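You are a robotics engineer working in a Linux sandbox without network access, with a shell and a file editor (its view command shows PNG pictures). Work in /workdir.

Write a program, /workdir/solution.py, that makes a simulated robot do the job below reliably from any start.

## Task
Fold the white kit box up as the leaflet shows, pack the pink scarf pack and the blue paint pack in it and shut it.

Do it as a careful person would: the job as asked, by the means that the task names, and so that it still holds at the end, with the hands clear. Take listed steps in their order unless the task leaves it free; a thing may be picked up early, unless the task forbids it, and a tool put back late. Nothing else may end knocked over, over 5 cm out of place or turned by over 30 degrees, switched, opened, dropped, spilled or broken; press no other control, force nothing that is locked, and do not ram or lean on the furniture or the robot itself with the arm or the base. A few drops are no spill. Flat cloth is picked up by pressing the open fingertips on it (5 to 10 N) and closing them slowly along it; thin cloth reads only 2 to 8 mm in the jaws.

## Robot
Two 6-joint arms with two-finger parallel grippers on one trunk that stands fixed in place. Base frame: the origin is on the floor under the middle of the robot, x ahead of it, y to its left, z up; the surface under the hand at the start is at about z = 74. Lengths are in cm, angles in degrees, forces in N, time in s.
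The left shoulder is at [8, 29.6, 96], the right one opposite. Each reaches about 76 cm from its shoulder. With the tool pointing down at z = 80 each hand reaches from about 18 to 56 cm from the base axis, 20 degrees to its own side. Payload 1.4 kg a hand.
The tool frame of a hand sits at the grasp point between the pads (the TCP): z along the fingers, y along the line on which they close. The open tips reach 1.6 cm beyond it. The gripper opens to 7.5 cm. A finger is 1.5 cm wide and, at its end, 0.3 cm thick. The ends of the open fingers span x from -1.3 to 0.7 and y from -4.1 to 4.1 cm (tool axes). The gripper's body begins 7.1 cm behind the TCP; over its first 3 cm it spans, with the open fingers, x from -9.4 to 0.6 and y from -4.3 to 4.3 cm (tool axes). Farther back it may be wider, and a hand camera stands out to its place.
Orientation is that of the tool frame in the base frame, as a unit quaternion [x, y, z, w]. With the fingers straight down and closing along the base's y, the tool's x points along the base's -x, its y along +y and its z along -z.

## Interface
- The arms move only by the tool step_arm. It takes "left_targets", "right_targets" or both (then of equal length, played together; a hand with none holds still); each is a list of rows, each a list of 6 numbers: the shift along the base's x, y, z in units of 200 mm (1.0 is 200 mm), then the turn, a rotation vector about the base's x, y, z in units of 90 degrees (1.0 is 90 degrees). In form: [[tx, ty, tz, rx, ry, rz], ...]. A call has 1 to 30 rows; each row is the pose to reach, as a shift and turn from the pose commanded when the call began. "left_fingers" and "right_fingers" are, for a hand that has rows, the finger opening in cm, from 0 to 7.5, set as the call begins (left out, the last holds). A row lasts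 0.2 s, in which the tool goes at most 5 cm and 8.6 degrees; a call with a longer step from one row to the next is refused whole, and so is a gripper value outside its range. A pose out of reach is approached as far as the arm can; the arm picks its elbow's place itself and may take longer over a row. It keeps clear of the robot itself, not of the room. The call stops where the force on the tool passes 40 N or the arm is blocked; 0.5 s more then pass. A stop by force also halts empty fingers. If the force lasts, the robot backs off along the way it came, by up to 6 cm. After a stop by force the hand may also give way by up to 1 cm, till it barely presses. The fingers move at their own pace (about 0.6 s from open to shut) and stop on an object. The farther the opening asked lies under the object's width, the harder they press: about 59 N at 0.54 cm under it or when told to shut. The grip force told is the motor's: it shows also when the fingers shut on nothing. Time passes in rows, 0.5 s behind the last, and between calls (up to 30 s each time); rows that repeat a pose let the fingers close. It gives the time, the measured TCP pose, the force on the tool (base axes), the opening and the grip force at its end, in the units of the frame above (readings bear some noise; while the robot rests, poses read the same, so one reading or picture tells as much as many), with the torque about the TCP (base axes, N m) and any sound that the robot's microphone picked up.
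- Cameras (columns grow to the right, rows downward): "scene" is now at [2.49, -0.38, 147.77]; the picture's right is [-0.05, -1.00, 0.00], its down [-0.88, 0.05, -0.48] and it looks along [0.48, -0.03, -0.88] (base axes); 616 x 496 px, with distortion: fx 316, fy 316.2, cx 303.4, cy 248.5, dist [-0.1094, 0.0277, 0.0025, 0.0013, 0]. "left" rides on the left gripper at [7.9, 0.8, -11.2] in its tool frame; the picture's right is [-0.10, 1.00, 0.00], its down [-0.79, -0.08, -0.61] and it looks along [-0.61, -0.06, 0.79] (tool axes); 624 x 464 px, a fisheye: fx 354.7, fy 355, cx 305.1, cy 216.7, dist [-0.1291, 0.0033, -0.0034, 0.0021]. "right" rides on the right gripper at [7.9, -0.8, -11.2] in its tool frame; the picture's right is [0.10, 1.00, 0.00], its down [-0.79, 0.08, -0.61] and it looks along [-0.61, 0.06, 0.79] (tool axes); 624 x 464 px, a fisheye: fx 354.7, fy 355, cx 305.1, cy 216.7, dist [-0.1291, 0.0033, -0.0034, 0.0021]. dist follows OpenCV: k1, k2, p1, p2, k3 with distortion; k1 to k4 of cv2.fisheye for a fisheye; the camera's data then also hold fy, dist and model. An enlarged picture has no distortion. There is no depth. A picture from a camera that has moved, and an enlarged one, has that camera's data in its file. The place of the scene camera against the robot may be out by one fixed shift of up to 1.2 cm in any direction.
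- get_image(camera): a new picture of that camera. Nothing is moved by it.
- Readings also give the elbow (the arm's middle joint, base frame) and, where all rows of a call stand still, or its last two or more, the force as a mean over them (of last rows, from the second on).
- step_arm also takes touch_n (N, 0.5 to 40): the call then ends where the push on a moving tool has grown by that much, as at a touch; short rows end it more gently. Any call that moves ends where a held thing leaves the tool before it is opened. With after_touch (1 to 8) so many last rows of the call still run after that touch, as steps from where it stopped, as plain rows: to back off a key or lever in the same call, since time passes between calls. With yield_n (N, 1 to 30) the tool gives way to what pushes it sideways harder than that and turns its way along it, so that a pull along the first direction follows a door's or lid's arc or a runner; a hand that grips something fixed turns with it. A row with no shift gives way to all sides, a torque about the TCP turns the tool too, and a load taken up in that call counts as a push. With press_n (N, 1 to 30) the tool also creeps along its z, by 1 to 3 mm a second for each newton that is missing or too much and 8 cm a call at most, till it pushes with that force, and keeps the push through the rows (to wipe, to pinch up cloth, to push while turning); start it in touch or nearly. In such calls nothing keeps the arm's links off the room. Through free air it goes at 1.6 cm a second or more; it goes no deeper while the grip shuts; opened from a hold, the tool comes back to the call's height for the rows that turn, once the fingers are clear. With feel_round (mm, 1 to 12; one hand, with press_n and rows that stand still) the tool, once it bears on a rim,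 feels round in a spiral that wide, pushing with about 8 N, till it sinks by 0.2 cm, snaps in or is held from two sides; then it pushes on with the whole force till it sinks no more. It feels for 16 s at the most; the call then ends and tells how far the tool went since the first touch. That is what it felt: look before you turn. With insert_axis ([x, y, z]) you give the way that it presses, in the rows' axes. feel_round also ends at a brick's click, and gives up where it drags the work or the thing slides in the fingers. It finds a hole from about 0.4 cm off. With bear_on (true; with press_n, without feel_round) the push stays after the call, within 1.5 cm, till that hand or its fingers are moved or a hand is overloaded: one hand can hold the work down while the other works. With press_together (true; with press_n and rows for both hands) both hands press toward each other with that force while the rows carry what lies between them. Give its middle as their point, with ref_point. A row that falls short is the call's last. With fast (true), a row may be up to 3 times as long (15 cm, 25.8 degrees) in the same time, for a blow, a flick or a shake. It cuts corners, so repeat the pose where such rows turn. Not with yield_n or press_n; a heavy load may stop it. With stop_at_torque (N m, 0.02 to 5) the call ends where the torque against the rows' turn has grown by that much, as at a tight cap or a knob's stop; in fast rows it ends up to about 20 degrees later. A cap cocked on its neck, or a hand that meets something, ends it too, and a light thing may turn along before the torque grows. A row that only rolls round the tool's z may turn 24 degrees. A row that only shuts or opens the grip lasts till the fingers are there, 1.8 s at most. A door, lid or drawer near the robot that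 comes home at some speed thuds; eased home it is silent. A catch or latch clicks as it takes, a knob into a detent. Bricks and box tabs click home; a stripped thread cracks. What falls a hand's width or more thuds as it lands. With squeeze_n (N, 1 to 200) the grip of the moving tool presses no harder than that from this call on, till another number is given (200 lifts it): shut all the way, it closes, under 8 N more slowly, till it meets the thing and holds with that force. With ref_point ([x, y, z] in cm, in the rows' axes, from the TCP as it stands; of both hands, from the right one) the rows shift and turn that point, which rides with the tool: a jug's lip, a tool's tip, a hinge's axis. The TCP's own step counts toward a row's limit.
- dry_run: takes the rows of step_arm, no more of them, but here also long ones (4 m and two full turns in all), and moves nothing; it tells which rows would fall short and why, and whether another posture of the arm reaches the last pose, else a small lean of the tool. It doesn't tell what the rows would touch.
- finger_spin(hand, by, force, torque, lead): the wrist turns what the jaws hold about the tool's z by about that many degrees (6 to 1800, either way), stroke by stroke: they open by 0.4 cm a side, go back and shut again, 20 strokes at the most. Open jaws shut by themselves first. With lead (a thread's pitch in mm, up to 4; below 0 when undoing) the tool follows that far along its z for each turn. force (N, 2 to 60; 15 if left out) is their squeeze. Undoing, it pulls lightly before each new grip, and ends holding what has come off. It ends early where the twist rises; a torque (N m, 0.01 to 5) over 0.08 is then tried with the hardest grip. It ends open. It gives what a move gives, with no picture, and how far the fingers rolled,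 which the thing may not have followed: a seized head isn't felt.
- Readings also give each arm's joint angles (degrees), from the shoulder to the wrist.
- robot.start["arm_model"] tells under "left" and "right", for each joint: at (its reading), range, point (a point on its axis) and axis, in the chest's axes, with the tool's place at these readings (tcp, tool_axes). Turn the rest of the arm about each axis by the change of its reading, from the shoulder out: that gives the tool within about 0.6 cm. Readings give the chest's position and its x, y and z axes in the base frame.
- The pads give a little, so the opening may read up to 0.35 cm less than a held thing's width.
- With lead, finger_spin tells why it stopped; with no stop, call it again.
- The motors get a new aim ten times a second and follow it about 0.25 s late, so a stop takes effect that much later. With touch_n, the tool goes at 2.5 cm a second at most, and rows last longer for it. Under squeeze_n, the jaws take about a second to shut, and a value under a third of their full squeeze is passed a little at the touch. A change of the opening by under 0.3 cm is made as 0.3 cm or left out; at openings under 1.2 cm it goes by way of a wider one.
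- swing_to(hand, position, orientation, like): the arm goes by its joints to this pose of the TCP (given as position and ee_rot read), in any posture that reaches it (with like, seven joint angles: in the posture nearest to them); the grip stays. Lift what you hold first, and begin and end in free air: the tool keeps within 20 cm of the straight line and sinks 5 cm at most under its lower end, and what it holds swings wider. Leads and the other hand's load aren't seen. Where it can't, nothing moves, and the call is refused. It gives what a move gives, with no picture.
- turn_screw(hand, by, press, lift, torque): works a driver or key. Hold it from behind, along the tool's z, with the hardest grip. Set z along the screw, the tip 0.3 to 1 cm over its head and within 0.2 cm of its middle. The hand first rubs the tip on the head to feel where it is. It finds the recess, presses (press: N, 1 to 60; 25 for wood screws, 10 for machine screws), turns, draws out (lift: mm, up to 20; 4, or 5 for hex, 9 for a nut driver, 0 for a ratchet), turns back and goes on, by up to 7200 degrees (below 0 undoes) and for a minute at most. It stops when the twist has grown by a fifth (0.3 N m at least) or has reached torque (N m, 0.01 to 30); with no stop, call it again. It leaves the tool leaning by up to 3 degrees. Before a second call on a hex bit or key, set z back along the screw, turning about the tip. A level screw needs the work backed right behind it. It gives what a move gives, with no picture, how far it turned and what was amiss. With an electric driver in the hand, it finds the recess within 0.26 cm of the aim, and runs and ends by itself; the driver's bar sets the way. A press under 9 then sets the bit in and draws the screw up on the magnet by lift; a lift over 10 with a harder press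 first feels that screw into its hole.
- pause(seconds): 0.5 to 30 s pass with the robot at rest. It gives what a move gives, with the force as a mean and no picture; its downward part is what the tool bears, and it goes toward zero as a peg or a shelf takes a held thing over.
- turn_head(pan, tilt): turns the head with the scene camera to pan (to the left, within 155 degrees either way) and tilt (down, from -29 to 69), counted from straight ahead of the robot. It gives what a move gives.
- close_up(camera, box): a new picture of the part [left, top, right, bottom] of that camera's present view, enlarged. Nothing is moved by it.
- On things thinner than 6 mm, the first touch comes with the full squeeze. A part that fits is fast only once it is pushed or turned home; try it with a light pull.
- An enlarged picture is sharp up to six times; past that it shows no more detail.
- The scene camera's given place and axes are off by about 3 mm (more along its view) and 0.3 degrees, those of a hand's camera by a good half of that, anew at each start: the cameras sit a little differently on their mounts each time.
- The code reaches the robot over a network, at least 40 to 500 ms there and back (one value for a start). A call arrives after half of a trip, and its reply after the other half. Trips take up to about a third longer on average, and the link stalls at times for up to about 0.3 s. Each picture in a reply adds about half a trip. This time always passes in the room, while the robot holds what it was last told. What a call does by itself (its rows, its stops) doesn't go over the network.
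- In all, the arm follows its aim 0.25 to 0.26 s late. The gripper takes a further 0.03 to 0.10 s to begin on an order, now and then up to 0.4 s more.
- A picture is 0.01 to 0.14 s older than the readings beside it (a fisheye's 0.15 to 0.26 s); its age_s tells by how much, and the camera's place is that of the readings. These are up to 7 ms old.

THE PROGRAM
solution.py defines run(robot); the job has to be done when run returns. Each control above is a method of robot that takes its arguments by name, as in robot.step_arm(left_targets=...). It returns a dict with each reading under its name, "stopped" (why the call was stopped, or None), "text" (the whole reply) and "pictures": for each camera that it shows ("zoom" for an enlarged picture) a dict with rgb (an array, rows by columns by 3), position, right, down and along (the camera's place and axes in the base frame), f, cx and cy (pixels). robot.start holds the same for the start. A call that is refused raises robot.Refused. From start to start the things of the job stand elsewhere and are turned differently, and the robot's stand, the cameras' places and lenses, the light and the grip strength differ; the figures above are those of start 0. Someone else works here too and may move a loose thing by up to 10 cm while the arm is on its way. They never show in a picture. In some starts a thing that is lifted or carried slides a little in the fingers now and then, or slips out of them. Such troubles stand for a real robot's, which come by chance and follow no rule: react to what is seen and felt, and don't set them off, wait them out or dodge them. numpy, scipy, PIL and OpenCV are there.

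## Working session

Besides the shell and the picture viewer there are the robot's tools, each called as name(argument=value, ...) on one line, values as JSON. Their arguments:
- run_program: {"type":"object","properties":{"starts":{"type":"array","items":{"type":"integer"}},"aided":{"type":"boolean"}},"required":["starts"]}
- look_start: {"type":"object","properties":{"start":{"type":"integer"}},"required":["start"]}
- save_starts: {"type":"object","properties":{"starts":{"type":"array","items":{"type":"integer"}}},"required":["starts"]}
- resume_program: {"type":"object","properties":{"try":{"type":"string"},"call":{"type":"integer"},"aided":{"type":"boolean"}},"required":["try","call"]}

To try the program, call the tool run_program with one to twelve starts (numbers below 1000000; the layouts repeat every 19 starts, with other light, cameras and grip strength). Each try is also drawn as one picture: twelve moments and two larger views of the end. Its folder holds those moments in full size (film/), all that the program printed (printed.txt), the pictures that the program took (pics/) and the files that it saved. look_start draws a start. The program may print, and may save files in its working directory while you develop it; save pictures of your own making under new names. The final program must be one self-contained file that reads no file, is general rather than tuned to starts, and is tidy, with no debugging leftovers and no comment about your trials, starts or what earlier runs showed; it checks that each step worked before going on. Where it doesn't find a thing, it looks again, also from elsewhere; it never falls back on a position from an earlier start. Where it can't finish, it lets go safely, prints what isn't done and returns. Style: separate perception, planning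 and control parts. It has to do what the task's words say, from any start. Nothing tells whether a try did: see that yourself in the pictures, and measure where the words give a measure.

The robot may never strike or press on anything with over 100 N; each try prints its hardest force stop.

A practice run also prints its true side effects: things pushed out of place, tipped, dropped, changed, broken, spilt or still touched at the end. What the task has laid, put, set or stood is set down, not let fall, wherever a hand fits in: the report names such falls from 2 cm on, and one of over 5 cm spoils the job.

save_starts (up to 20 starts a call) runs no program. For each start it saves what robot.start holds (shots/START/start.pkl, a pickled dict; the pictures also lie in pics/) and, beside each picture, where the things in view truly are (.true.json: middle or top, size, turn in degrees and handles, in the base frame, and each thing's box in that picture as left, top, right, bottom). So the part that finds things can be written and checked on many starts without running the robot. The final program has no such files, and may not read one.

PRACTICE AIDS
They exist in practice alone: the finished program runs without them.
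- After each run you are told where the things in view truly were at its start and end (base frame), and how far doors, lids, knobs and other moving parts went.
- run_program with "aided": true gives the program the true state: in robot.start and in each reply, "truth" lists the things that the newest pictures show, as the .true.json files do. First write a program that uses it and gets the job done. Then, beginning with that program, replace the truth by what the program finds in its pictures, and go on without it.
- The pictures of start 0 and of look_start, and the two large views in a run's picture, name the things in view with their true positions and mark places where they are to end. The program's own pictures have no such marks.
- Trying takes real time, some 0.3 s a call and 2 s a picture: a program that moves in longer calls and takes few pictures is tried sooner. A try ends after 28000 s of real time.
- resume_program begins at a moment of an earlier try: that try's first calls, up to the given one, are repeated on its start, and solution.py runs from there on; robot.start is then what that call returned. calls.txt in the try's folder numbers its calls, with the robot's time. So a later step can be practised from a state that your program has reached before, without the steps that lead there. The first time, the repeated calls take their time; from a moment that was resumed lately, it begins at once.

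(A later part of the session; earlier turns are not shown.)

```bash
cd /workdir && cat lib2.py | sed -n 1,260p; cat tools/dev.py; cat tools/mk.sh; ls runs | tail -20
```

```text
import json, pickle, time, itertools
import numpy as np
from scipy.spatial.transform import Rotation as Rot
np.set_printoptions(precision=2, suppress=True, linewidth=200)
X,Y,Z=np.eye(3)
TABLE=74.
SIGN={'left':1,'right':-1}
OTHER={'left':'right','right':'left'}
def unit(v):
    v=np.asarray(v,float); return v/np.linalg.norm(v,axis=-1,keepdims=True)
def rot(axis,deg):
    x,y,z=axis;K=np.array([[0,-z,y],[z,0,-x],[-y,x,0.]]);t=np.radians(deg)
    return np.eye(3)+np.sin(t)*K+(1-np.cos(t))*K@K
def heading(deg):
    t=np.radians(deg);return np.stack([np.cos(t),np.sin(t),0*t],-1)
def down(yaw=0.,pitch=0.,roll=0.):
    return rot(Z,yaw)@rot(X,roll)@rot(Y,-pitch)@np.diag([-1.,1,-1])
def dot(a,b): return (a*b).sum(-1)
def wrap(a): return (a+180)%360-180
WRIST=np.array([-4.4,0,-16.63])
LO=np.array([-148,-88,2,-88,2,-118.]);HI=np.array([173,118,175,88,178,118.])
def ik(h,p,R):
    sg=SIGN[h];W=p+R@WRIST-[6,30*sg,96]
    az=np.degrees(np.arctan2(W[...,1],W[...,0]));r=heading(az);n=heading(az+90);z=R[...,2];x=R[...,0]
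    s=dot(z,n);d=unit(z-s[...,None]*n)
    e3=(np.degrees(np.arctan2(d[...,2],dot(d,r)))+270)%360-270
    a=dot(W,r)-2-7.4*dot(d,r);b=W[...,2]-7.4*d[...,2];L=np.hypot(a,b)
    c=(L*L+26.4**2-25.23**2)/(2*L*26.4)
    e1=np.arctan2(b,a)+np.arccos(np.where(abs(c)>1,np.nan,c))
    e2=np.degrees(np.arctan2(b-26.4*np.sin(e1),a-26.4*np.cos(e1)))
    q2=90-np.degrees(e1);q3=103.77-q2-e2;w=np.cross(n,d)
    rho=np.degrees(np.arctan2(dot(x,np.cross(z,w)),dot(x,w)))
    return np.stack([-sg*az,q2,q3,90-q2-q3-e3,90+sg*np.degrees(np.arcsin(np.clip(s,-1,1))),-sg*rho],-1)
def fk(h,q):
    sg=SIGN[h];r=heading(-sg*q[...,0]);n=heading(90-sg*q[...,0])
    cs=lambda a:(np.cos(np.radians(a))[...,None],np.sin(np.radians(a))[...,None])
    def e(a): c,s=cs(a);return r*c+Z*s
    P0=np.array([6,30*sg,96.])+0*r;P1=P0+2*r;P2=P1+26.4*e(90-q[...,1]);P3=P2+25.23*e(103.77-q[...,1]-q[...,2])
    d=e(90-q[...,1]-q[...,2]-q[...,3]);W=P3+7.4*d;a=np.cross(d,n)
    c,s=cs(sg*(q[...,4]-90));z=d*c+n*s
    c,s=cs(-sg*q[...,5]);x=-a*c-np.cross(z,a)*s
    R=np.stack([x,np.cross(z,x),z],-1)
    return W-R@WRIST,R,np.stack([P0,P1,P2,P3,W,W],-2),np.stack([-sg*Z+0*r,n,n,n,sg*a,-sg*z],-2)
def margin(q): return np.nan_to_num(np.minimum(q-LO,HI-q).min(-1),nan=-50)
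HAND=np.array([[x,y*s,z,r] for x,y,z,r in ((-1.33,2.95,-2.48,3.49),(-8.07,4.64,-6.13,2.85),(-.33,4.69,-5.47,2.64),(.15,3.85,1.25,1.43),(-4.5,3.6,-10,3.57)) for s in (1,-1)]+[[8.69,0,-12.13,2.5],[5.69,0,-11.8,2.1]])
RADII=np.r_[HAND[:,3],4.14,4.14,5.56,3.6,3.6,3.6,4.5]
CORNERS=np.array([[-9.4,4.3,-7.1],[-9.4,-4.3,-7.1],[.6,4.3,-7.1],[.6,-4.3,-7.1],[10,2,-10.5],[10,-2,-10.5]])
def spheres(h,q):
    p,R,P,_=fk(h,q);e,w=P[...,2,:],P[...,3,:]
    hand=p[...,None,:]+HAND[:,:3]@np.swapaxes(R,-1,-2)
    return np.concatenate([hand,np.stack([P[...,4,:],(w+P[...,4,:])/2,w,.75*w+.25*e,.5*w+.5*e,.25*w+.75*e,e],-2)],-2)
def body_gap(C):
    g=np.hypot(np.maximum(C[...,0]-15.3,0),np.maximum(abs(C[...,2]-82.55)-2.8,0))
    s=np.hypot(np.hypot(C[...,0]-6.6,abs(C[...,1])-30),C[...,2]-96)-5
    return (np.minimum(g,s)-RADII).min(-1)
def arm_gap(A,B): return (np.linalg.norm(A[...,:,None,:]-B[...,None,:,:],axis=-1)-RADII[:,None]-RADII).min((-1,-2))
def ease(h,q):
    C=spheres(h,q);p,R,_,_=fk(h,q);low=np.minimum((C[...,12:,2]-RADII[12:]).min(-1),(p[...,None,2]+R[...,2,:]@CORNERS.T).min(-1))-TABLE
    return np.nan_to_num(np.minimum(margin(q),8*np.minimum(body_gap(C),low)),nan=-50)
KQ=np.array([80,80,80,10,10,10.])
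def jac(h,q,at):
    p,R,P,A=fk(h,q);return np.cross(A,(p+R@at-P)/100)
def exerted(h,pose,cmd,at=(0,0,1.6)):
    q=ik(h,*pose);qc=ik(h,*cmd);w=1/np.array([.6,.9,1.1,.07,.06,.06])
    return np.linalg.lstsq(jac(h,q,at)*w[:,None],np.radians(qc-q)*KQ*w,rcond=None)[0]
def project(p,P):
    d=np.asarray(P)-np.array(p['position']);z=d@np.array(p['along']);x=d@np.array(p['right'])/z;y=d@np.array(p['down'])/z
    if p.get('model')=='radial':
        k1,k2,p1,p2,k3=p['dist'];r2=x*x+y*y;s=1+k1*r2+k2*r2*r2+k3*r2**3
        x,y=x*s+2*p1*x*y+p2*(r2+2*x*x),y*s+p1*(r2+2*y*y)+2*p2*x*y
    elif p.get('model')=='fisheye':
        r=np.hypot(x,y)+1e-9;t=np.arctan(r);k=p['dist'];s=t*(1+k[0]*t**2+k[1]*t**4+k[2]*t**6+k[3]*t**8)/r
        x,y=x*s,y*s
    return np.stack([x*p['f']+p['cx'],y*p.get('fy',p['f'])+p['cy']],-1)
def grav(h,q):
    p,R,P,A=fk(h,q)
    pts=[(P[1]+P[2])/2,(P[2]+P[3])/2,(P[3]+P[4])/2,P[4]+R@[0,0,6]];ms=[1.5,1.,.45,.9]
    tau=np.zeros(6)
    for j in range(1,6):
        for k,(x,m) in enumerate(zip(pts,ms)):
            if k>=min(j-1,3): tau[j]+=A[j]@np.cross((x-P[j])/100,-9.81*m*Z)
    return tau
G0=np.array([0,.05,.15,.35,1.2,0])
CAL={13:{'right':[0.092, 0.243, -0.88, 0.885, 1.017, -2.671, -0.038, 0.004, 0.16, -0.128, -0.252, -0.027, 0.387, 0.316, 0.04, 0.0, -0.022, -0.028, 0.099, -0.134, 0.0],
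'left':[-0.342, 0.816, -1.251, 1.21, 0.554, 1.392, -0.155, -0.054, 0.032, 0.018, -0.274, -0.007, 0.356, -0.015, 0.008, 0.0, -0.037, 0.007, 0.024, 0.089, 0.0]},
16:{'right':[-0.213, -0.453, 0.029, 0.204, 0.883, 0.692, -0.047, -0.036, 0.096, -0.101, -0.331, 0.012, 0.159, 0.171, 0.056, 0.0, 0.014, -0.09, 0.006, -0.165, 0.0],
'left':[-0.395, -1.11, 0.004, -1.13, -0.991, 2.553, -0.179, -0.228, 0.124, 0.214, -0.111, 0.006, 0.017, 0.142, -0.051, 0.0, 0.049, 0.045, 0.011, -0.078, 0.0]}}
def mirror(half): return half+[(u,-v) for u,v in half[::-1]]
def flipv(P): return [(u,-v) for u,v in P[::-1]]
# name: parent, a point of the crease, heading in which the panel leaves it, outline on the flat blank
PANELS={'base':(None,(0,0),0,mirror([(8.15,8.65),(-8.15,8.65)])),
 'front wall':('base',(8.15,0),0,mirror([(13.26,8.73),(8.15,8.73)])),
 'wall top':('front wall',(13.26,0),0,mirror([(13.93,8.28),(13.26,8.32)])),
 'inner wall':('wall top',(13.93,0),0,mirror([(18.76,2.93),(19.06,3.12),(19.06,6.18),(18.76,6.37),(18.76,7.99),(13.93,8.28)])),
 'back wall':('base',(-8.15,0),180,mirror([(-8.15,8.6),(-13.26,8.6)])),
 'lid':('back wall',(-13.26,0),180,mirror([(-13.26,8.2),(-28.56,8.2)])),
 'lid flap':('lid',(-28.56,0),180,mirror([(-28.56,7.62),(-32.73,6.45)]))}
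for side,sv,f in (('right',1,list),('left',-1,flipv)):
    PANELS[side+' side']=('base',(0,8.65*sv),90*sv,f([(7.83,8.65),(7.83,13.63),(-7.83,13.63),(-7.83,8.65)]))
    PANELS[side+' front ear']=(side+' side',(7.82,0),0,f([(13.8,8.88),(13.8,12.45),(11.84,13.45),(7.82,13.45),(7.82,8.88)]))
    PANELS[side+' back ear']=(side+' side',(-7.82,0),180,f([(-7.82,8.9),(-7.82,13.45),(-11.6,13.45),(-13.57,12.48),(-13.57,8.9)]))
    PANELS[side+' lid wing']=('lid',(0,8.2*sv),90*sv,f([(-13.82,8.2),(-13.98,8.98),(-14.55,9.83),(-15.46,10.67),(-16.86,11.55),(-18.55,12.37),(-26.17,12.37),(-27.8,8.2)]))
def frames(angles):
    T={}
    for n,(parent,o,a,_) in PANELS.items():
        R=rot(heading(a-90),angles.get(n,0));o=np.r_[o,.125];R0,t0=T.get(parent,(np.eye(3),np.zeros(3)))
        T[n]=R0@R,R0@(o-R@o)+t0
    return T
def rim(P,step=1.):
    P=np.array(P,float);return np.concatenate([np.linspace(a,b,int(np.linalg.norm(b-a)/step)+1,endpoint=False) for a,b in zip(P,np.roll(P,-1,0))])
RIMS={n:np.c_[rim(p[3]),np.full(len(rim(p[3])),.125)] for n,p in PANELS.items()}
def box_points(angles,skip=()):
    P=np.concatenate([RIMS[n]@R.T+t for n,(R,t) in frames(angles).items() if n not in skip]);return P[P[:,2]>1.2]
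def hand_gap(tip,R,width,P):
    """least distance from the hand (tip middle, orientation) to the points P"""
    if not len(P): return np.full(tip.shape[:-1],99.)
    L=(P-tip[...,None,:])@R;x,y,s=L[...,0],abs(L[...,1]),-L[...,2]
    side=np.maximum(width/2-y,y-width/2-.3-.1*s)
    blade=np.maximum(np.maximum(x-.7,.68*(-x-.3-1.05*s)),np.maximum(side,np.maximum(-s,s-8.7)))
    body=np.maximum(np.maximum(abs(x+4.6)-6,y-5),np.maximum(8.7-s,s-22))
    camera=np.linalg.norm(L-[8.3,0,-13.6],axis=-1)-2.6
    return np.minimum(np.minimum(blade,body),camera).min(-1)
PARK={'left':(np.array([28,38,98.]),down(0,10)),'right':(np.array([28,-38,98.]),down(0,10))}
TIP=np.array([0,0,1.6])
class Bot:
    def __init__(s,robot):
        s.robot=robot; s.r=robot.start; s.log=[]; s.n=0; s.cam=None; s.T={}
        s.cmd={h:s.pose(h) for h in SIGN}
        s.note(s.r)
    def note(s,r):
        if 'scene' in r.get('pictures',{}): s.cam=r['pictures']['scene']
        for t in r.get('truth',[]) or []: s.T[t['name'].replace('white kit box ','')]=t
        s.log.append({k:v for k,v in r.items() if k!='pictures'})
        for l in r['text'].split('\n'):
            if not l.startswith(('left_','right_','clock','chest','head','left joints','right joints','stops so')) and s.n and 'pictures' not in r.get('text','')[:0] and not r.get('pictures') and len(l)>3 and not l.startswith('truth'): print('   !!',l[:120])
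        return r
    def call(s,name,**k):
        r=getattr(s.robot,name)(**k); s.n+=1; s.note(r)
        if 'left_position' in r: s.r=r
        return r
    def pose(s,h): return np.array(s.r[h+'_position'],float),Rot.from_quat(s.r[h+'_ee_rot']).as_matrix()
    def show(s,h,tag=''):
        p,R=s.pose(h);c,C=s.cmd[h]
        print(f'[{s.n}] {tag} {h} p',p,'p-cmd',p-c,*[l[:140] for l in s.r['text'].split('\n') if not l.startswith(('left_','right_','clock','chest','head','left joints','right joints'))])
    def move(s,left=None,right=None,lf=None,rf=None,step=4.,turn=8.,hold=0,**kw):
        paths={h:[s.cmd[h]]+[(np.asarray(p,float),R) for p,R in (w if isinstance(w,list) else [w])] for h,w in (('left',left),('right',right)) if w is not None}
        rows={h:[] for h in paths}
        for i in range(1,len(next(iter(paths.values())))):
            n=1
            for h,P in paths.items():
                n=max(n,int(np.ceil(np.linalg.norm(P[i][0]-P[i-1][0])/step-1e-6)),int(np.ceil(np.degrees(Rot.from_matrix(P[i][1]@P[i-1][1].T).magnitude())/turn-1e-6)))
            for h,P in paths.items():
                rv=Rot.from_matrix(P[i][1]@P[i-1][1].T).as_rotvec()
                for k in range(1,n+1):
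                    rows[h].append((P[i-1][0]+(P[i][0]-P[i-1][0])*k/n,Rot.from_rotvec(rv*k/n).as_matrix()@P[i-1][1]))
        for h in rows: rows[h]+=[rows[h][-1]]*hold
        N=len(next(iter(rows.values())));size=20 if N>30 or turn>8 or True and N>20 and max(np.degrees(Rot.from_matrix(w[1]@s.cmd[h][1].T).magnitude()) for h in rows for w in rows[h])>160 else 30
        for a in range(0,N,size):
            k=dict(kw)
            for h in rows:
                c,C=s.cmd[h]
                k[h+'_targets']=[[float(x) for x in np.r_[(p-c)/20,Rot.from_matrix(R@C.T).as_rotvec()/(np.pi/2)]] for p,R in rows[h][a:a+size]]
                f=lf if h=='left' else rf
                if f is not None: k[h+'_fingers']=float(f)
            r=s.call('step_arm',**k)
            for h in rows:
                s.cmd[h]=rows[h][a:a+size][-1]
                if r['stopped'] or 'press_n' in kw or any(x.startswith(h+' hand out') for x in r):
                    if 'press_n' not in kw: s.show(h,'STOP')
                    s.cmd[h]=s.pose(h)
            s.log[-1]['cmd']=dict(s.cmd)
            if r['stopped']: break
        return r
    def go(s,h,w,f=None,**kw): return s.move(**{h:w,h[0]+'f':f},**kw)
    def rel(s,h,d,f=None,**kw): return s.go(h,(s.cmd[h][0]+d,s.cmd[h][1]),f,**kw)
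    def q(s,h): return ik(h,*s.cmd[h])
    def travel(s,h,goal,f=None,floor=8):
        q0,q1=s.q(h),ik(h,*goal);other=spheres(OTHER[h],s.q(OTHER[h]));best=None
        n=int(np.clip(abs(q1-q0).max()/6,2,60));t=np.linspace(0,1,n+1)[1:,None];bump=np.sin(np.pi*t)
        for up,out,side in itertools.product((0,4,8,14),(0,5,10),(0,8,16)):
            p,R,_,_=fk(h,q0+(q1-q0)*t);p=p+bump*[out,side*SIGN[h],up];q=ik(h,p,R)
            v=np.minimum(np.minimum(ease(h,q),5*arm_gap(spheres(h,q),other)),10+5*((p+R@TIP)[:,2]-TABLE-floor))
            v=min(np.nan_to_num(v,nan=-50).min(),10)-.05*(up+out+side)
            if best is None or v>best[0]: best=v,list(zip(p,R))
        if best[0]<0: print('tight travel',h,round(best[0],1))
        if best[0]<-10: raise RuntimeError('no way')
        return s.go(h,best[1],f,step=4.8,turn=8.4)
    def park(s,h): s.travel(h,PARK[h])
    def pic(s,c='scene'): return s.call('get_image',camera=c)['pictures'][c]
    def zoom(s,P,half=50,cam='scene'):
        c=s.cam if cam=='scene' else s.pic(cam)
        x,y=project(c,P);H,W=c['rgb'].shape[:2]
        x=np.clip(x,half,W-half);y=np.clip(y,half*.8,H-half*.8)
        return s.call('close_up',camera=cam,box=[int(x-half),int(y-half*.8),int(x+half),int(y+half*.8)])['pictures']['zoom']
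    def head(s,pan,tilt):
        s.call('turn_head',pan=pan,tilt=tilt); return s.pic()
    def save(s): pickle.dump(s.log,open('log.pkl','wb'))
    def setup(s,key=16):
        if s.cam is None: s.pic()
        s.X={h:np.array(x) for h,x in CAL[key].items()}; s.box()
    def box(s):
        b=s.T['white kit box'];c,a=np.r_[b['centre'][:2],74.],b['yaw']-90
        ax=[(np.array(s.T[n]['axis'][:2]),o) for n,o in (('right side',0),('left side',180),('front wall',-90),('back wall',90)) if n in s.T]
        d=[(np.degrees(np.arctan2(v[1],v[0]))-o-a+180)%360-180 for v,o in ax];d=[x for x in d if abs(x)<1.1]
        s.c=c;s.a=a+(np.mean(d) if d else 0);s.M=rot(Z,s.a)
    def ang(s,n): return s.T[n]['now'] if n in s.T else 84 if 'side' in n else 0
    def angles(s): return {n:s.ang(n) for n in PANELS if n!='base'}
    def B(s,x,y,z): return s.c+s.M@[x,y,z]
    def true(s,h):
        x=s.X[h];q=ik(h,*s.pose(h));p,R,_,_=fk(h,q+x[:6]+(G0+x[15:])*grav(h,q));return p+x[12:15],R
    def aim(s,h,p,R,F=None,at=TIP):
        x=s.X[h];q=ik(h,p-x[12:15],R)
        if np.isnan(q).any(): raise RuntimeError(f'unreachable {h} {p} {R}')
        if margin(q)<-2: raise RuntimeError(f'LIMIT {h} {q}')
        J=jac(h,q,at);q=q-x[:6]-(G0+x[15:])*grav(h,q)
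        if F is not None: q=q+np.degrees(J@F/KQ)
        return fk(h,q)[:2]
    def P(s,h,pt,L,at=TIP,F=None,fat=None):
        R=s.M@L;at=np.array(at,float)
        return s.aim(h,s.B(*pt)-R@at,R,None if F is None else s.M@F,at if fat is None else np.array(fat,float))
    def Q(s,h,poses):
        R=s.M@np.array([w[1] for w in poses]);return ik(h,s.c+np.array([w[0] for w in poses],float)@s.M.T-R@TIP,R)
    def W(s,h): return s.r[h+'_gripper_width']
    def tips(s,h):
        p,R=s.true(h);w=s.W(h)/2
        return s.M.T@(p+R@[0,-w,1.6]-s.c),s.M.T@(p+R@[0,w,1.6]-s.c)
    def st(s,h,tag='',only=None):
        i,o=s.tips(h);bx=s.T['white kit box']
        sh=lambda n:''.join(w[0] for w in n.split()).upper()
        F=s.M.T@exerted(h,s.pose(h),s.cmd[h])
        f=lambda x,n=1:'('+' '.join(f'{v:.{n}f}' for v in x)+')'
        A={n:t['now'] for n,t in sorted(s.T.items()) if 'now' in t};old=getattr(s,'old',{})
        ch={n:v for n,v in A.items() if abs(v-old.get(n,0))>.9};s.old={**old,**ch}
        print(f'[{s.n}] {tag} {h[0]}',f(i)+f(o) if s.W(h)>.6 else f((i+o)/2)+f'w{s.W(h):.2f}','F',f(F,0),'box',f(s.M.T@(np.array(bx['centre'])-s.c)),f"{wrap(bx['yaw']-90-s.a):.0f}",bx['tilt'] or '',' '.join(f"{sh(n)}={v:.0f}" for n,v in ch.items()))
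def run(robot):
    b=Bot(robot)
    try: exp(b)
    finally: b.save()
import glob,json,pickle,time,sys,os
from PIL import Image
for f in sorted(glob.glob('/workdir/src/[0-9]_*.py')): exec(compile(open(f).read(),f,'exec'))
np.set_printoptions(precision=2,suppress=True,linewidth=200)
def load(png):
    p=json.load(open(png[:-4]+'.json'));p['rgb']=np.array(Image.open(png).convert('RGB'));return p
def truth_of(k):
    T={}
    for f in glob.glob(f'/workdir/shots/{k}/pics/*.true.json'):
        t=json.load(open(f));t=t if isinstance(t,list) else t['things']
        T.update({x['name']:x for x in t})
    return T
def draw(view,box,scale=1):
    im=cv2.resize(view.picture['rgb'],None,fx=scale,fy=scale,interpolation=cv2.INTER_CUBIC);e=Edges(view,box)
    for p,a,x in zip(e.pixels,e.agreement(),e.expected() if len(e.points) else []):
        if x or abs(a)>.3: cv2.circle(im,tuple(int(v) for v in (p+.5)*scale),1,(0,200,0) if a>.3 else (255,0,0),-1)
    return im
def poly(im,view,P,col=(255,255,0),scale=1): cv2.polylines(im,[np.int32((view.project(P)+.5)*scale)],True,col,1)
def sheet(ims,cols,out='/tmp/m.png',scale=1):
    h=max(i.shape[0] for i in ims);w=max(i.shape[1] for i in ims);S=np.zeros((h*-(-len(ims)//cols),w*cols,3),np.uint8)
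    for k,i in enumerate(ims): S[k//cols*h:k//cols*h+i.shape[0],k%cols*w:k%cols*w+i.shape[1]]=i
    Image.fromarray(cv2.resize(S,None,fx=scale,fy=scale,interpolation=cv2.INTER_AREA)).save(out)
#!/bin/bash
cd /workdir; cat lib2.py ops2.py - > solution.py; python3 -m py_compile solution.py
042_start16
043_start16
044_start16
045_start16
046_start16
047_start16
048_start16
049_start16
050_start16
051_start16
052_start16
053_start16
054_start16
055_start16
056_start16
057_start16
058_start16
059_start16
060_start16
061_start16
```

```bash
cd /workdir && ls runs/060_start16 runs/045_start16; sed -n '/^def exp/,$p' solution.py; ls runs | head -45 | tr '\n' ' '; ls /tmp/*.py /tmp/*.txt 2>/dev/null
```

```text
runs/045_start16:
calls.txt
film
film.png
log.pkl
pics
printed.txt
solution.py

runs/060_start16:
calls.txt
film
film.png
log.pkl
pics
printed.txt
solution.py
def exp(b):
    b.setup(16)
    for h in SIGN: b.park(h)
    cam=b.head(-8,62);c=np.array(cam['position'])
    for k,(R,f) in enumerate(((down(0,0),0),(down(0,55),0),(down(0,55),4),(down(90,0,0),0))):
        p=np.array([42,-12,88.])
        if k==3: R=down(0,55)@rot(Z,70)
        try: b.travel('right',b.aim('right',p,R),f)
        except Exception as e: print(e);continue
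        z=b.zoom(p-4*R[:,2],52);print(k,b.n,b.true('right'))
002_start13 003_start13 004_start13 005_start13 006_start13 007_start13 008_start13 009_start13 010_start13 011_start13 012_start13 013_start13 014_start13 014_start16 015_start13 016_start13 017_start13 018_start13 019_start13 020_start13 021_start13 022_start13 022_start16 023_start16 024_start16 025_start16 026_start16 027_start16 028_start16 029_start16 030_start16 031_start16 032_start16 033_start16 034_start16 035_start16 036_start16 037_start16 038_start16 039_start16 040_start16 041_start16 042_start16 043_start16 044_start16 /tmp/a.py
/tmp/b.py
/tmp/t1.py
/tmp/t2.py
```

```bash
cd /workdir && for r in 029 030 031 032 033 034 035 036 037; do echo "=== $r"; sed -n '/^def exp/,$p' runs/${r}_start16/solution.py; done | cut -c1-260
```

```text
=== 029
def exp(b):
    b.setup(16);b.st('left')
    carry(b,(32,-4,51))
    c=Crease(b,'inner wall',shift=3)
    for k in range(4):
        if c.now()<25: c.lift(d=1.8)
    for su,sv in ((1,1),(1,-1),(-1,1),(-1,-1)): ear(b,su,sv)
    b.park('left');b.park('right')
    b.zoom(b.B(5,0,2),80)
=== 030
def exp(b):
    b.setup(16);b.st('left')
    for su,sv in ((-1,1),(-1,-1),(1,1)): ear(b,su,sv)
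    carry(b,(33,-4,51))
    ear(b,1,-1)
    b.zoom(b.B(5,0,2),80)
=== 031
def exp(b):
    b.setup(16);b.st('left')
    c=Crease(b,'inner wall',('left',),shift=2.3)
    for k in range(3):
        if c.now()<12: c.lift(d=1.6,top=36)
    f=Front(b,c.flip,c.pitch);f.grab()
    f.lead([(0,a) for a in np.linspace(55,120,6)]+[(10,130),(20,138),(30,142)],'rolled');b.call('pause',seconds=10)
    f.lead([(30,120),(30,100)],'back')
    H=hold_plan(b,'right',[(-3,-3),(-3,2),(-16,-6),(-21,-6),(-16,0)],spheres('left',b.Q('left',[(ridge(a)+f.r*uz(p)+f.v,f.R(p-90)) for a,p in ((30,100),(90,100))])))
    hold(b,'right',*H)
    f.lead([(a,100) for a in np.linspace(30,92,6)],'up',-X);b.call('pause',seconds=10)
    f.lead([(a,a+(110-92)+(92-a)) for a in np.linspace(92,55,4)],'relax')
    b.go('left',b.cmd['left'],3,hold=2);b.rel('left',6*Z);b.st('left','released')
    f.push(*f.state())
    b.park('left');unhold(b,'right');b.park('right');b.st('left')
    b.zoom(b.B(5,0,2),60)
=== 032
def exp(b):
    b.setup(16);b.st('left')
    ear(b,1,1)
    carry(b,(33,-4,51))
    ear(b,1,-1)
    c=Crease(b,'inner wall',('left',),shift=1.8)
    for k in range(4):
        if c.now()<23: c.lift(d=1.6)
    f=Front(b,c.flip,c.pitch);f.v=c.o[1]*Y
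    c.o[0]=13.26;c.L=5.5;f.r=c.pinch(.6)
    f.lead([(0,a) for a in np.linspace(90,142,6)],'rolled');b.call('pause',seconds=10)
    f.lead([(0,125)],'back')
    H=hold_plan(b,'right',[(-3,-3),(-3,2),(-16,-6),(-21,-6),(-16,0),(-21,-10),(-26,-6)],spheres('left',b.Q('left',[(ridge(a)+f.r*uz(p)+f.v,f.R(p-90)) for a,p in ((0,125),(90,125))])))
    hold(b,'right',*H)
    for a in (20,40,60,80,92): f.lead([(a,125)],'up',-X*(a>50))
    b.call('pause',seconds=10)
    f.lead([(a,135) for a in np.linspace(92,55,4)],'relax')
    b.go('left',b.cmd['left'],3,hold=2);b.rel('left',5*b.M@uz(135));b.rel('left',3*Z);b.st('left','released')
    f.push(*f.state())
    b.park('left');unhold(b,'right');b.park('right');b.st('left')
    b.zoom(b.B(5,0,2),60)
=== 033
def exp(b):
    b.setup(16);b.st('left')
    c=Crease(b,'inner wall',('left',),shift=1.8)
    f=Front(b,c.flip,c.pitch);f.v=c.o[1]*Y
    c.o[0]=13.26;c.L=5.5;f.r=c.pinch(.6)
    H=hold_plan(b,'right',[(u,v) for u in (-3,-5) for v in (-4,-1,2)],spheres('left',b.Q('left',[(ridge(a)+f.r*uz(p)+f.v,f.R(p-90)) for a,p in ((0,90),(90,95))]+[(np.array([7.8,1.8,2.4]),f.R(0))])))
    hold(b,'right',*H)
    for a in (20,40,60,80,92): f.lead([(a,95)],'up',-X*(a>50))
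    b.call('pause',seconds=10)
    f.lead([(a,95) for a in np.linspace(92,55,4)],'relax')
    b.go('left',b.cmd['left'],4,hold=2);b.rel('left',4*Z);b.st('left','released')
    f.push(*f.state(),tilt=-20)
    b.park('left');unhold(b,'right');b.park('right');b.st('left')
    b.zoom(b.B(5,0,2),60)
=== 034
def exp(b):
    b.setup(16);b.st('left')
    ear(b,1,1);ear(b,1,-1)
    c=Crease(b,'inner wall',('left',),shift=1.8)
    f=Front(b,c.flip,c.pitch);f.v=c.o[1]*Y
    c.o[0]=13.26;c.L=5.5;f.r=c.pinch(.6)
    H=hold_plan(b,'right',[(u,v) for u in (-1,-3,-5) for v in (-5,-2,1,4)],spheres('left',b.Q('left',[(ridge(a)+f.r*uz(p)+f.v,f.R(p-90)) for a,p in ((0,90),(90,95))]+[(np.array([7.8,1.8,2.4]),f.R(0))])))
    hold(b,'right',*H)
    for a in (20,40,60,80,92): f.lead([(a,95)],'up',-X*(a>50))
    b.call('pause',seconds=10)
    f.lead([(a,95) for a in np.linspace(92,55,4)],'relax')
    b.go('left',b.cmd['left'],4,hold=2);b.rel('left',4*Z);b.st('left','released')
    f.push(*f.state(),tilt=-20)
    b.park('left');unhold(b,'right');b.park('right');b.st('left')
    b.zoom(b.B(5,0,2),60)
=== 035
def exp(b):
    b.setup(16);b.st('left')
    f=Front(b,1,0);f.v=1.8*Y
    f.push(*f.state())
    if f.state()[1]<250: f.push(*f.state(),r=4.5,last=225)
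    b.park('left');unhold(b,'right');b.park('right');b.st('left')
    b.zoom(b.B(5,0,2),60)
=== 036
def exp(b):
    b.setup(16);b.st('left');h='left'
    L=down(0-b.a,10) if 0 else down(-180+90+0,0)@rot(Z,0)
    L=down(-90,0)
    pt=np.array([7.55,0,5.55])
    b.travel(h,b.P(h,pt+4*Z,L),0)
    b.go(h,b.P(h,pt,L),step=1.5);b.st(h,'at')
    for F in (4,8,14,20,26):
        b.go(h,b.P(h,pt-.2*Z,L,F=-F*Z),step=1,hold=1);b.st(h,f'{F}')
    b.go(h,b.P(h,pt,L),step=1.5);b.rel(h,4*Z);b.st(h,'off')
    b.park(h)
    b.zoom(b.B(7,0,2),40)
=== 037
def exp(b):
    b.setup(16);b.st('left')
    carry(b,(41,11,51));b.park('left');b.park('right');b.pic();b.box()
    for n in ('right lid wing','left lid wing','lid flap'):
        c=Crease(b,n)
        for k in range(4):
            if c.now()>25: break
            c.lift()
        c.overfold(top=60,wait=10)
        b.park(c.h)
    b.zoom(b.B(-12,0,2),70)
```

```bash
cd /workdir && for r in 034 035 036; do echo "=== $r"; cat runs/${r}_start16/printed.txt | cut -c1-200 | tail -42; done; for r in 058 059 060; do echo "=== $r"; sed -n '/^def exp/,$p' runs/${r}_start16/solution.py | cut -c1-260; done; cat runs/060_start16/printed.txt | cut -c1-200
```

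```text
=== 034
[1]  l (10.9 2.1 6.7)(18.4 2.1 6.7) F (0 0 0) box (0.0 0.0 0.2) -0  IW=6 LBE=82 LFE=66 LS=81 RBE=82 RFE=66 RS=81 WT=25
right front ear ('left', 1, 0, 0, 150) 22.0
hold right 28 (-16, -6) (0, 15, 75)
[5] hold r (-16.0 -6.3 0.2)w0.00 F (0 0 -11) box (0.0 0.0 0.2) -0  
[8] pinch l (9.3 5.7 3.3)w0.21 F (-0 0 -2) box (0.0 0.0 0.2) -0  
[9] over l (4.7 6.6 2.9)w0.21 F (1 -0 -2) box (0.1 -0.1 0.2) -0  RFE=149 RS=90
[13] done l (6.2 5.7 7.6)(9.2 5.6 7.6) F (-0 -0 -0) box (0.1 -0.1 0.2) -0  RFE=89 RS=81
left front ear ('right', -1, 0, 0, 150) 20.0
hold left 12 (-16, -6) (30, 0, -15)
[21] hold l (-15.9 -5.9 0.5)w0.00 F (0 0 -12) box (0.0 0.0 0.2) -0  
[24] pinch r (9.7 -5.1 3.6)w0.23 F (0 0 0) box (0.0 0.0 0.2) -0  
[25] over r (3.9 -6.3 3.1)w0.23 F (0 -0 -1) box (0.0 0.0 0.2) -0  LFE=149 LS=91
[29] done r (6.0 -4.7 8.0)(9.1 -4.6 8.0) F (0 -0 1) box (0.0 0.0 0.2) -0  LFE=89 LS=81
inner wall (np.float64(17.031222920257036), 'left', 1, 0, array([13.93,  1.8 ,  0.  ]))
[37] seat l (13.5 1.7 0.3)(17.3 1.7 0.2) F (0 0 -8) box (-0.2 -0.0 0.2) -0  IW=13
[38] pinch l (13.3 1.9 2.7)w0.21 F (1 0 -1) box (-0.1 0.0 0.1) -0  FW=5 IW=24 WT=60
hold right 8 (-5, -5) (15, 0, -105)
[42] hold r (-5.0 -4.7 0.3)w0.00 F (0 -0 -11) box (-0.1 0.0 0.1) -0  
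[43] up l (12.9 1.8 4.1)w0.21 F (-0 0 2) box (-0.1 0.0 0.2) -0 1 FW=16 IW=20 WT=58
[44] up l (12.3 1.7 5.5)w0.21 F (-1 -0 3) box (-0.1 -0.1 0.5) -0 2 BW=2 FW=28 IW=16 WT=49
[45] up l (11.2 1.7 6.7)w0.21 F (-2 -0 2) box (-0.1 -0.1 0.5) -0 2 FW=45 IW=10 WT=38
[46] up l (9.8 1.8 7.4)w0.21 F (-3 -0 2) box (-0.1 0.0 0.4) -0 1 FW=61 IW=6 WT=28
[47] up l (9.0 1.9 7.6)w0.21 F (-3 -1 2) box (-0.2 0.1 0.4) 1 1 BW=1 FW=70 IW=3 WT=23
[49] relax l (10.8 1.8 7.0)w0.21 F (0 -0 -0) box (-0.1 0.0 0.4) -0 2 FW=54 IW=9 WT=31
[51] released l (8.9 1.6 10.8)(12.9 1.6 11.2) F (-0 0 -0) box (-0.3 0.0 0.1) -0  FW=39
[53] at l (13.2 1.8 6.9)(18.9 1.8 4.8) F (-0 -0 -0) box (-0.1 0.1 0.1) -0  
[54] up l (5.6 1.7 7.7)(11.5 1.7 6.6) F (-1 0 -1) box (-0.1 0.1 0.1) -0  FW=84 IW=14 WT=45
[55] 180 l (4.8 1.7 6.5)(10.8 1.7 6.4) F (0 0 -7) box (-0.1 0.1 0.1) -0  FW=87 IW=27 LFE=92 RFE=92 WT=52
[56] 225 l (5.0 1.7 3.9)(11.0 1.6 3.8) F (2 0 -6) box (-0.1 0.1 0.1) -0  IW=39 LFE=89 LS=88 RFE=89 RS=88 WT=81
[57] 235 l (5.2 1.6 3.9)(8.9 1.6 3.8) F (2 -0 -5) box (0.0 0.0 0.1) -0  IW=37 WT=84
[58] 250 l (6.3 1.6 3.7)(8.5 1.6 3.7) F (1 -0 -6) box (0.0 0.0 0.1) -0  FW=89 IW=41 LS=90 RS=90 WT=97
[59] shut l (6.9 1.6 3.6)(8.3 1.6 3.6) F (0 -0 -7) box (0.0 0.0 0.1) -0  IW=64 WT=96
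[61] done l (6.3 1.9 8.8)(9.2 1.9 8.8) F (0 0 -0) box (-0.1 0.1 0.1) -0  FW=50 IW=32 LS=84 RS=84 WT=52
[66]  l (29.6 28.5 22.6)(31.8 30.5 22.5) F (-0 -0 -2) box (-0.1 0.1 0.1) -0  
=== 035
[1]  l (6.3 1.8 8.8)(9.3 1.8 8.8) F (0 0 0) box (0.0 0.0 0.1) -0  FW=50 IW=32 LBE=81 LFE=89 LS=84 RBE=81 RFE=89 RS=84 WT=52
[4] up l (4.8 1.6 5.5)(10.7 1.6 5.6) F (-1 0 -4) box (0.0 0.0 0.1) -0  FW=80 IW=37 LFE=96 RFE=97 WT=65
[5] 180 l (4.8 1.6 5.3)(10.8 1.5 5.4) F (-1 -0 -5) box (0.0 0.0 0.1) -0  LS=85 RS=85
[6] deep l (5.8 1.6 2.4)(11.8 1.5 2.4) F (3 0 -5) box (0.0 0.0 0.1) -0  FW=87 IW=70 LFE=90 LS=91 RFE=90 RS=91 WT=77
[7] shut l (6.0 1.6 2.1)(8.6 1.6 2.1) F (1 0 -3) box (0.1 -0.0 0.1) -0  FW=88 IW=65 LS=89 RS=89 WT=89
[8] 30 l (6.5 1.7 2.2)(8.2 1.7 2.2) F (1 0 -0) box (0.1 -0.0 0.2) -0  IW=80 WT=84
[9] 60 l (7.3 1.7 2.3)(8.2 1.7 2.3) F (-0 0 -1) box (0.1 -0.0 0.2) -0 1 FW=90 IW=108 WT=72
[10] down l (7.4 1.7 2.1)(8.2 1.7 2.1) F (0 0 -10) box (0.1 -0.0 0.1) -0  
[12] done l (6.5 1.8 9.1)(9.5 1.8 9.1) F (-1 -0 -0) box (0.1 -0.0 0.1) -0  IW=104 WT=75
[17]  l (29.6 28.4 22.4)(31.8 30.4 22.4) F (-0 -1 -1) box (-0.3 0.0 0.1) -0  LBE=66
=== 036
[1]  l (29.8 28.4 22.4)(32.1 30.4 22.4) F (0 0 0) box (0.0 0.0 0.1) -0  LBE=66 LS=88 RBE=81 RFE=90 RS=88 WT=76
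[3] at l (7.3 -0.0 5.8)w0.00 F (1 0 -1) box (0.0 0.0 0.1) -0  FW=90 IW=103 LFE=90
[4] 4 l (7.5 -0.0 5.3)w0.00 F (1 0 -4) box (0.0 0.0 0.1) -0  IW=101 WT=78
   !! heard: click, click
[5] 8 l (7.4 0.0 5.2)w0.00 F (1 1 -8) box (0.0 0.0 0.1) -0  IW=98 WT=81
[6] 14 l (7.4 0.0 5.2)w0.00 F (1 0 -13) box (0.0 0.0 0.1) -0  
[7] 20 l (7.4 0.1 5.0)w0.00 F (1 0 -19) box (0.0 0.0 0.1) -0  IW=94 WT=85
[8] 26 l (7.4 0.1 4.9)w0.00 F (1 1 -25) box (0.0 0.0 0.1) -0  IW=88 WT=91
[10] off l (7.5 0.2 9.3)w0.00 F (1 0 0) box (0.0 0.0 0.2) -0  
=== 058
def exp(b):
    b.setup(16); b.pic(); b.box()
    lid2(b)
=== 059
def exp(b,P='right',H='left',vp=-3):
    b.setup(16); b.pic(); b.c=np.array([42.3,5.5,74]);b.a=60.6;b.M=rot(Z,b.a)
    b.cmd[H]=fork(b,H,0,df=2,F=-6*Z)[0]
    be,la=12.5,0
    def hook(be,la,lean,gap=0,up=0,ins=3.2):
        L=Lp(lean);z=L[:,2];return b.P(P,lidpt(be,la,15.4,-.1)+vp*Y+(ins-up)*z-(.7+gap)*np.cross(z,Y),L)
    def tip(be,la,d=11,R=0,N=0): return b.P(P,lidpt(be,la,d,-.35)+vp*Y,Lp(28),F=R*uz(180-be-la)+N*uz(90-be-la))
    b.go(P,[hook(be,la,12,2,10),hook(be,la,12,2)],0,step=2.5);b.go(P,hook(be,la,20),step=1);b.st(P,'hook')
    b.go(P,[hook(be+(44-be)*k,la+(14-la)*k,20+8*k,ins=3.2+k) for k in (.25,.5,.75,1)],step=1.5);b.pic();b.st(P,'ramp')
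    b.go(P,[tip(*x,R=.5,N=1) for x in ((52,18),(60,22),(68,24))],step=1.5);b.pic();b.st(P,'up')
    b.go(P,[tip(*x,R=0,N=1.5) for x in [(78,26),(88,28),(90,30)]],step=1.5);b.pic();b.st(P,'over');print('MARK',b.n)
    b.go(H,fork(b,H,0,df=2)[0],1.5,hold=2);b.go(H,[fork(b,H,g)[0] for g in (0,15,30)],fork(b,H,30)[1],step=1.5,turn=5);b.st(H,'fork')
    for path in ([(90,40),(90,50)],[(90,62)]):
        b.go(P,[tip(*x,R=0,N=2) for x in path],step=1.5);b.pic();b.st(P,str(path[-1]))
    print('MARK',b.n);b.zoom(b.B(4,0,6),70)
    for la,g in ((66,15),(69,0)):
        w,W=fork(b,H,g,df=1.2);b.move(**{P:tip(90,la,R=0,N=2),H:w,H[0]+'f':W if g else 0},step=1,turn=4,squeeze_n=30,hold=3);b.pic();b.st(P,'tuck');b.st(H,'tuck')
    b.go(P,tip(90,78,N=5),step=1);b.pic();b.st(P,'in');print('MARK',b.n)
    b.go(H,fork(b,H,0,df=1.2)[0],1.3,hold=2);b.move(**{P:tip(90,84,N=5),H:fork(b,H,-0,df=1.2,up=2)[0]},step=.5);b.pic();b.st(P,'out')
    b.go(H,fork(b,H,15,up=8)[0]);b.go(P,tip(90,90,N=12),step=1);b.pic();b.st(P,'shut')
    b.go(P,tip(90,90),step=1);b.rel(P,8*Z);b.park(P);b.park(H);b.pic();b.st(P,'end')
=== 060
def exp(b,P='right',H='left',vp=-3):
    b.setup(16); b.pic(); b.c=np.array([42.3,5.5,74]);b.a=60.6;b.M=rot(Z,b.a)
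    b.cmd[H]=fork(b,H,0,df=2,F=-6*Z)[0]
    def tip(be,la,d=11,R=0,N=0): return b.P(P,lidpt(be,la,d,-.35)+vp*Y,Lp(28),F=R*uz(180-be-la)+N*uz(90-be-la))
    b.cmd[P]=tip(90,30,N=1.5)
    b.go(H,fork(b,H,0,df=2)[0],1.5,hold=2);b.go(H,[fork(b,H,g,F=-X)[0] for g in (0,15,30)],fork(b,H,30)[1],step=1.5,turn=5);b.st(H,'fork')
    b.go(P,[tip(*x,R=0,N=2) for x in [(90,40),(90,50),(90,64)]],step=1.5);b.pic();b.st(P,'64')
    w,W=fork(b,H,17,df=1.2,F=-3*X);b.move(**{P:tip(90,68,R=0,N=2),H:w,H[0]+'f':W},step=1,turn=4,hold=1);b.pic();b.st(P,'tuck');b.st(H,'tuck')
    for la in (74,80):
        b.go(P,tip(90,la,N=4),step=1);b.pic();b.st(P,'in')
    print('MARK',b.n)
    b.move(**{P:tip(90,84,N=5),H:fork(b,H,17,df=1.2,up=2.5)[0]},step=.5);b.pic();b.st(P,'out')
    b.go(H,fork(b,H,17,up=8)[0]);b.go(P,tip(90,90,N=12),step=1);b.pic();b.st(P,'shut')
    b.go(P,tip(90,90),step=1);b.rel(P,8*Z);b.park(P);b.park(H);b.pic();b.st(P,'end');b.call('pause',seconds=30);b.pic();b.st(P,'end');b.zoom(b.B(0,0,4),50)
[3] fork l (6.7 4.2 4.8)(8.3 4.2 3.9) F (-1 -0 0) box (0.2 0.0 0.2) 1  BW=90 FW=90 IW=87 LBE=90 LFE=90 LLW=86 L=25 LF=69 RFE=90 RLW=87 RS=90 WT=92
[5] 64 r (1.3 -2.9 11.4)w0.00 F (3 0 -5) box (0.3 -0.1 0.1) 1  LLW=88 LS=90 L=55 LF=59
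[7] tuck r (1.0 -2.9 11.6)w0.00 F (8 0 -9) box (0.4 -0.0 0.1) 2  LF=81
[7] tuck l (7.1 4.3 4.4)(8.4 4.4 4.0) F (-2 0 -1) box (0.4 -0.0 0.1) 2  
[9] in r (1.0 -2.9 11.5)w0.00 F (11 1 -14) box (0.4 -0.0 0.1) 2  
[11] in r (2.0 -2.8 6.9)w0.00 F (1 -0 -3) box (-0.2 -0.0 0.1) 4  L=80 LF=103 RLW=88
MARK 11
[13] out r (1.9 -2.8 5.5)w0.00 F (0 0 -2) box (-0.2 -0.0 0.1) 4  BW=87 L=91 LF=88
[16] shut r (1.4 -2.8 4.5)w0.00 F (1 1 -10) box (-0.2 -0.0 0.1) 4  L=94 LF=86
[21] end r (-44.9 -9.0 22.5)w0.00 F (-0 0 -1) box (-0.2 -0.0 0.1) 4  RBE=90
[23] end r (-44.9 -9.0 22.5)w0.00 F (-0 0 -1) box (-0.2 -0.0 0.1) 4  
```

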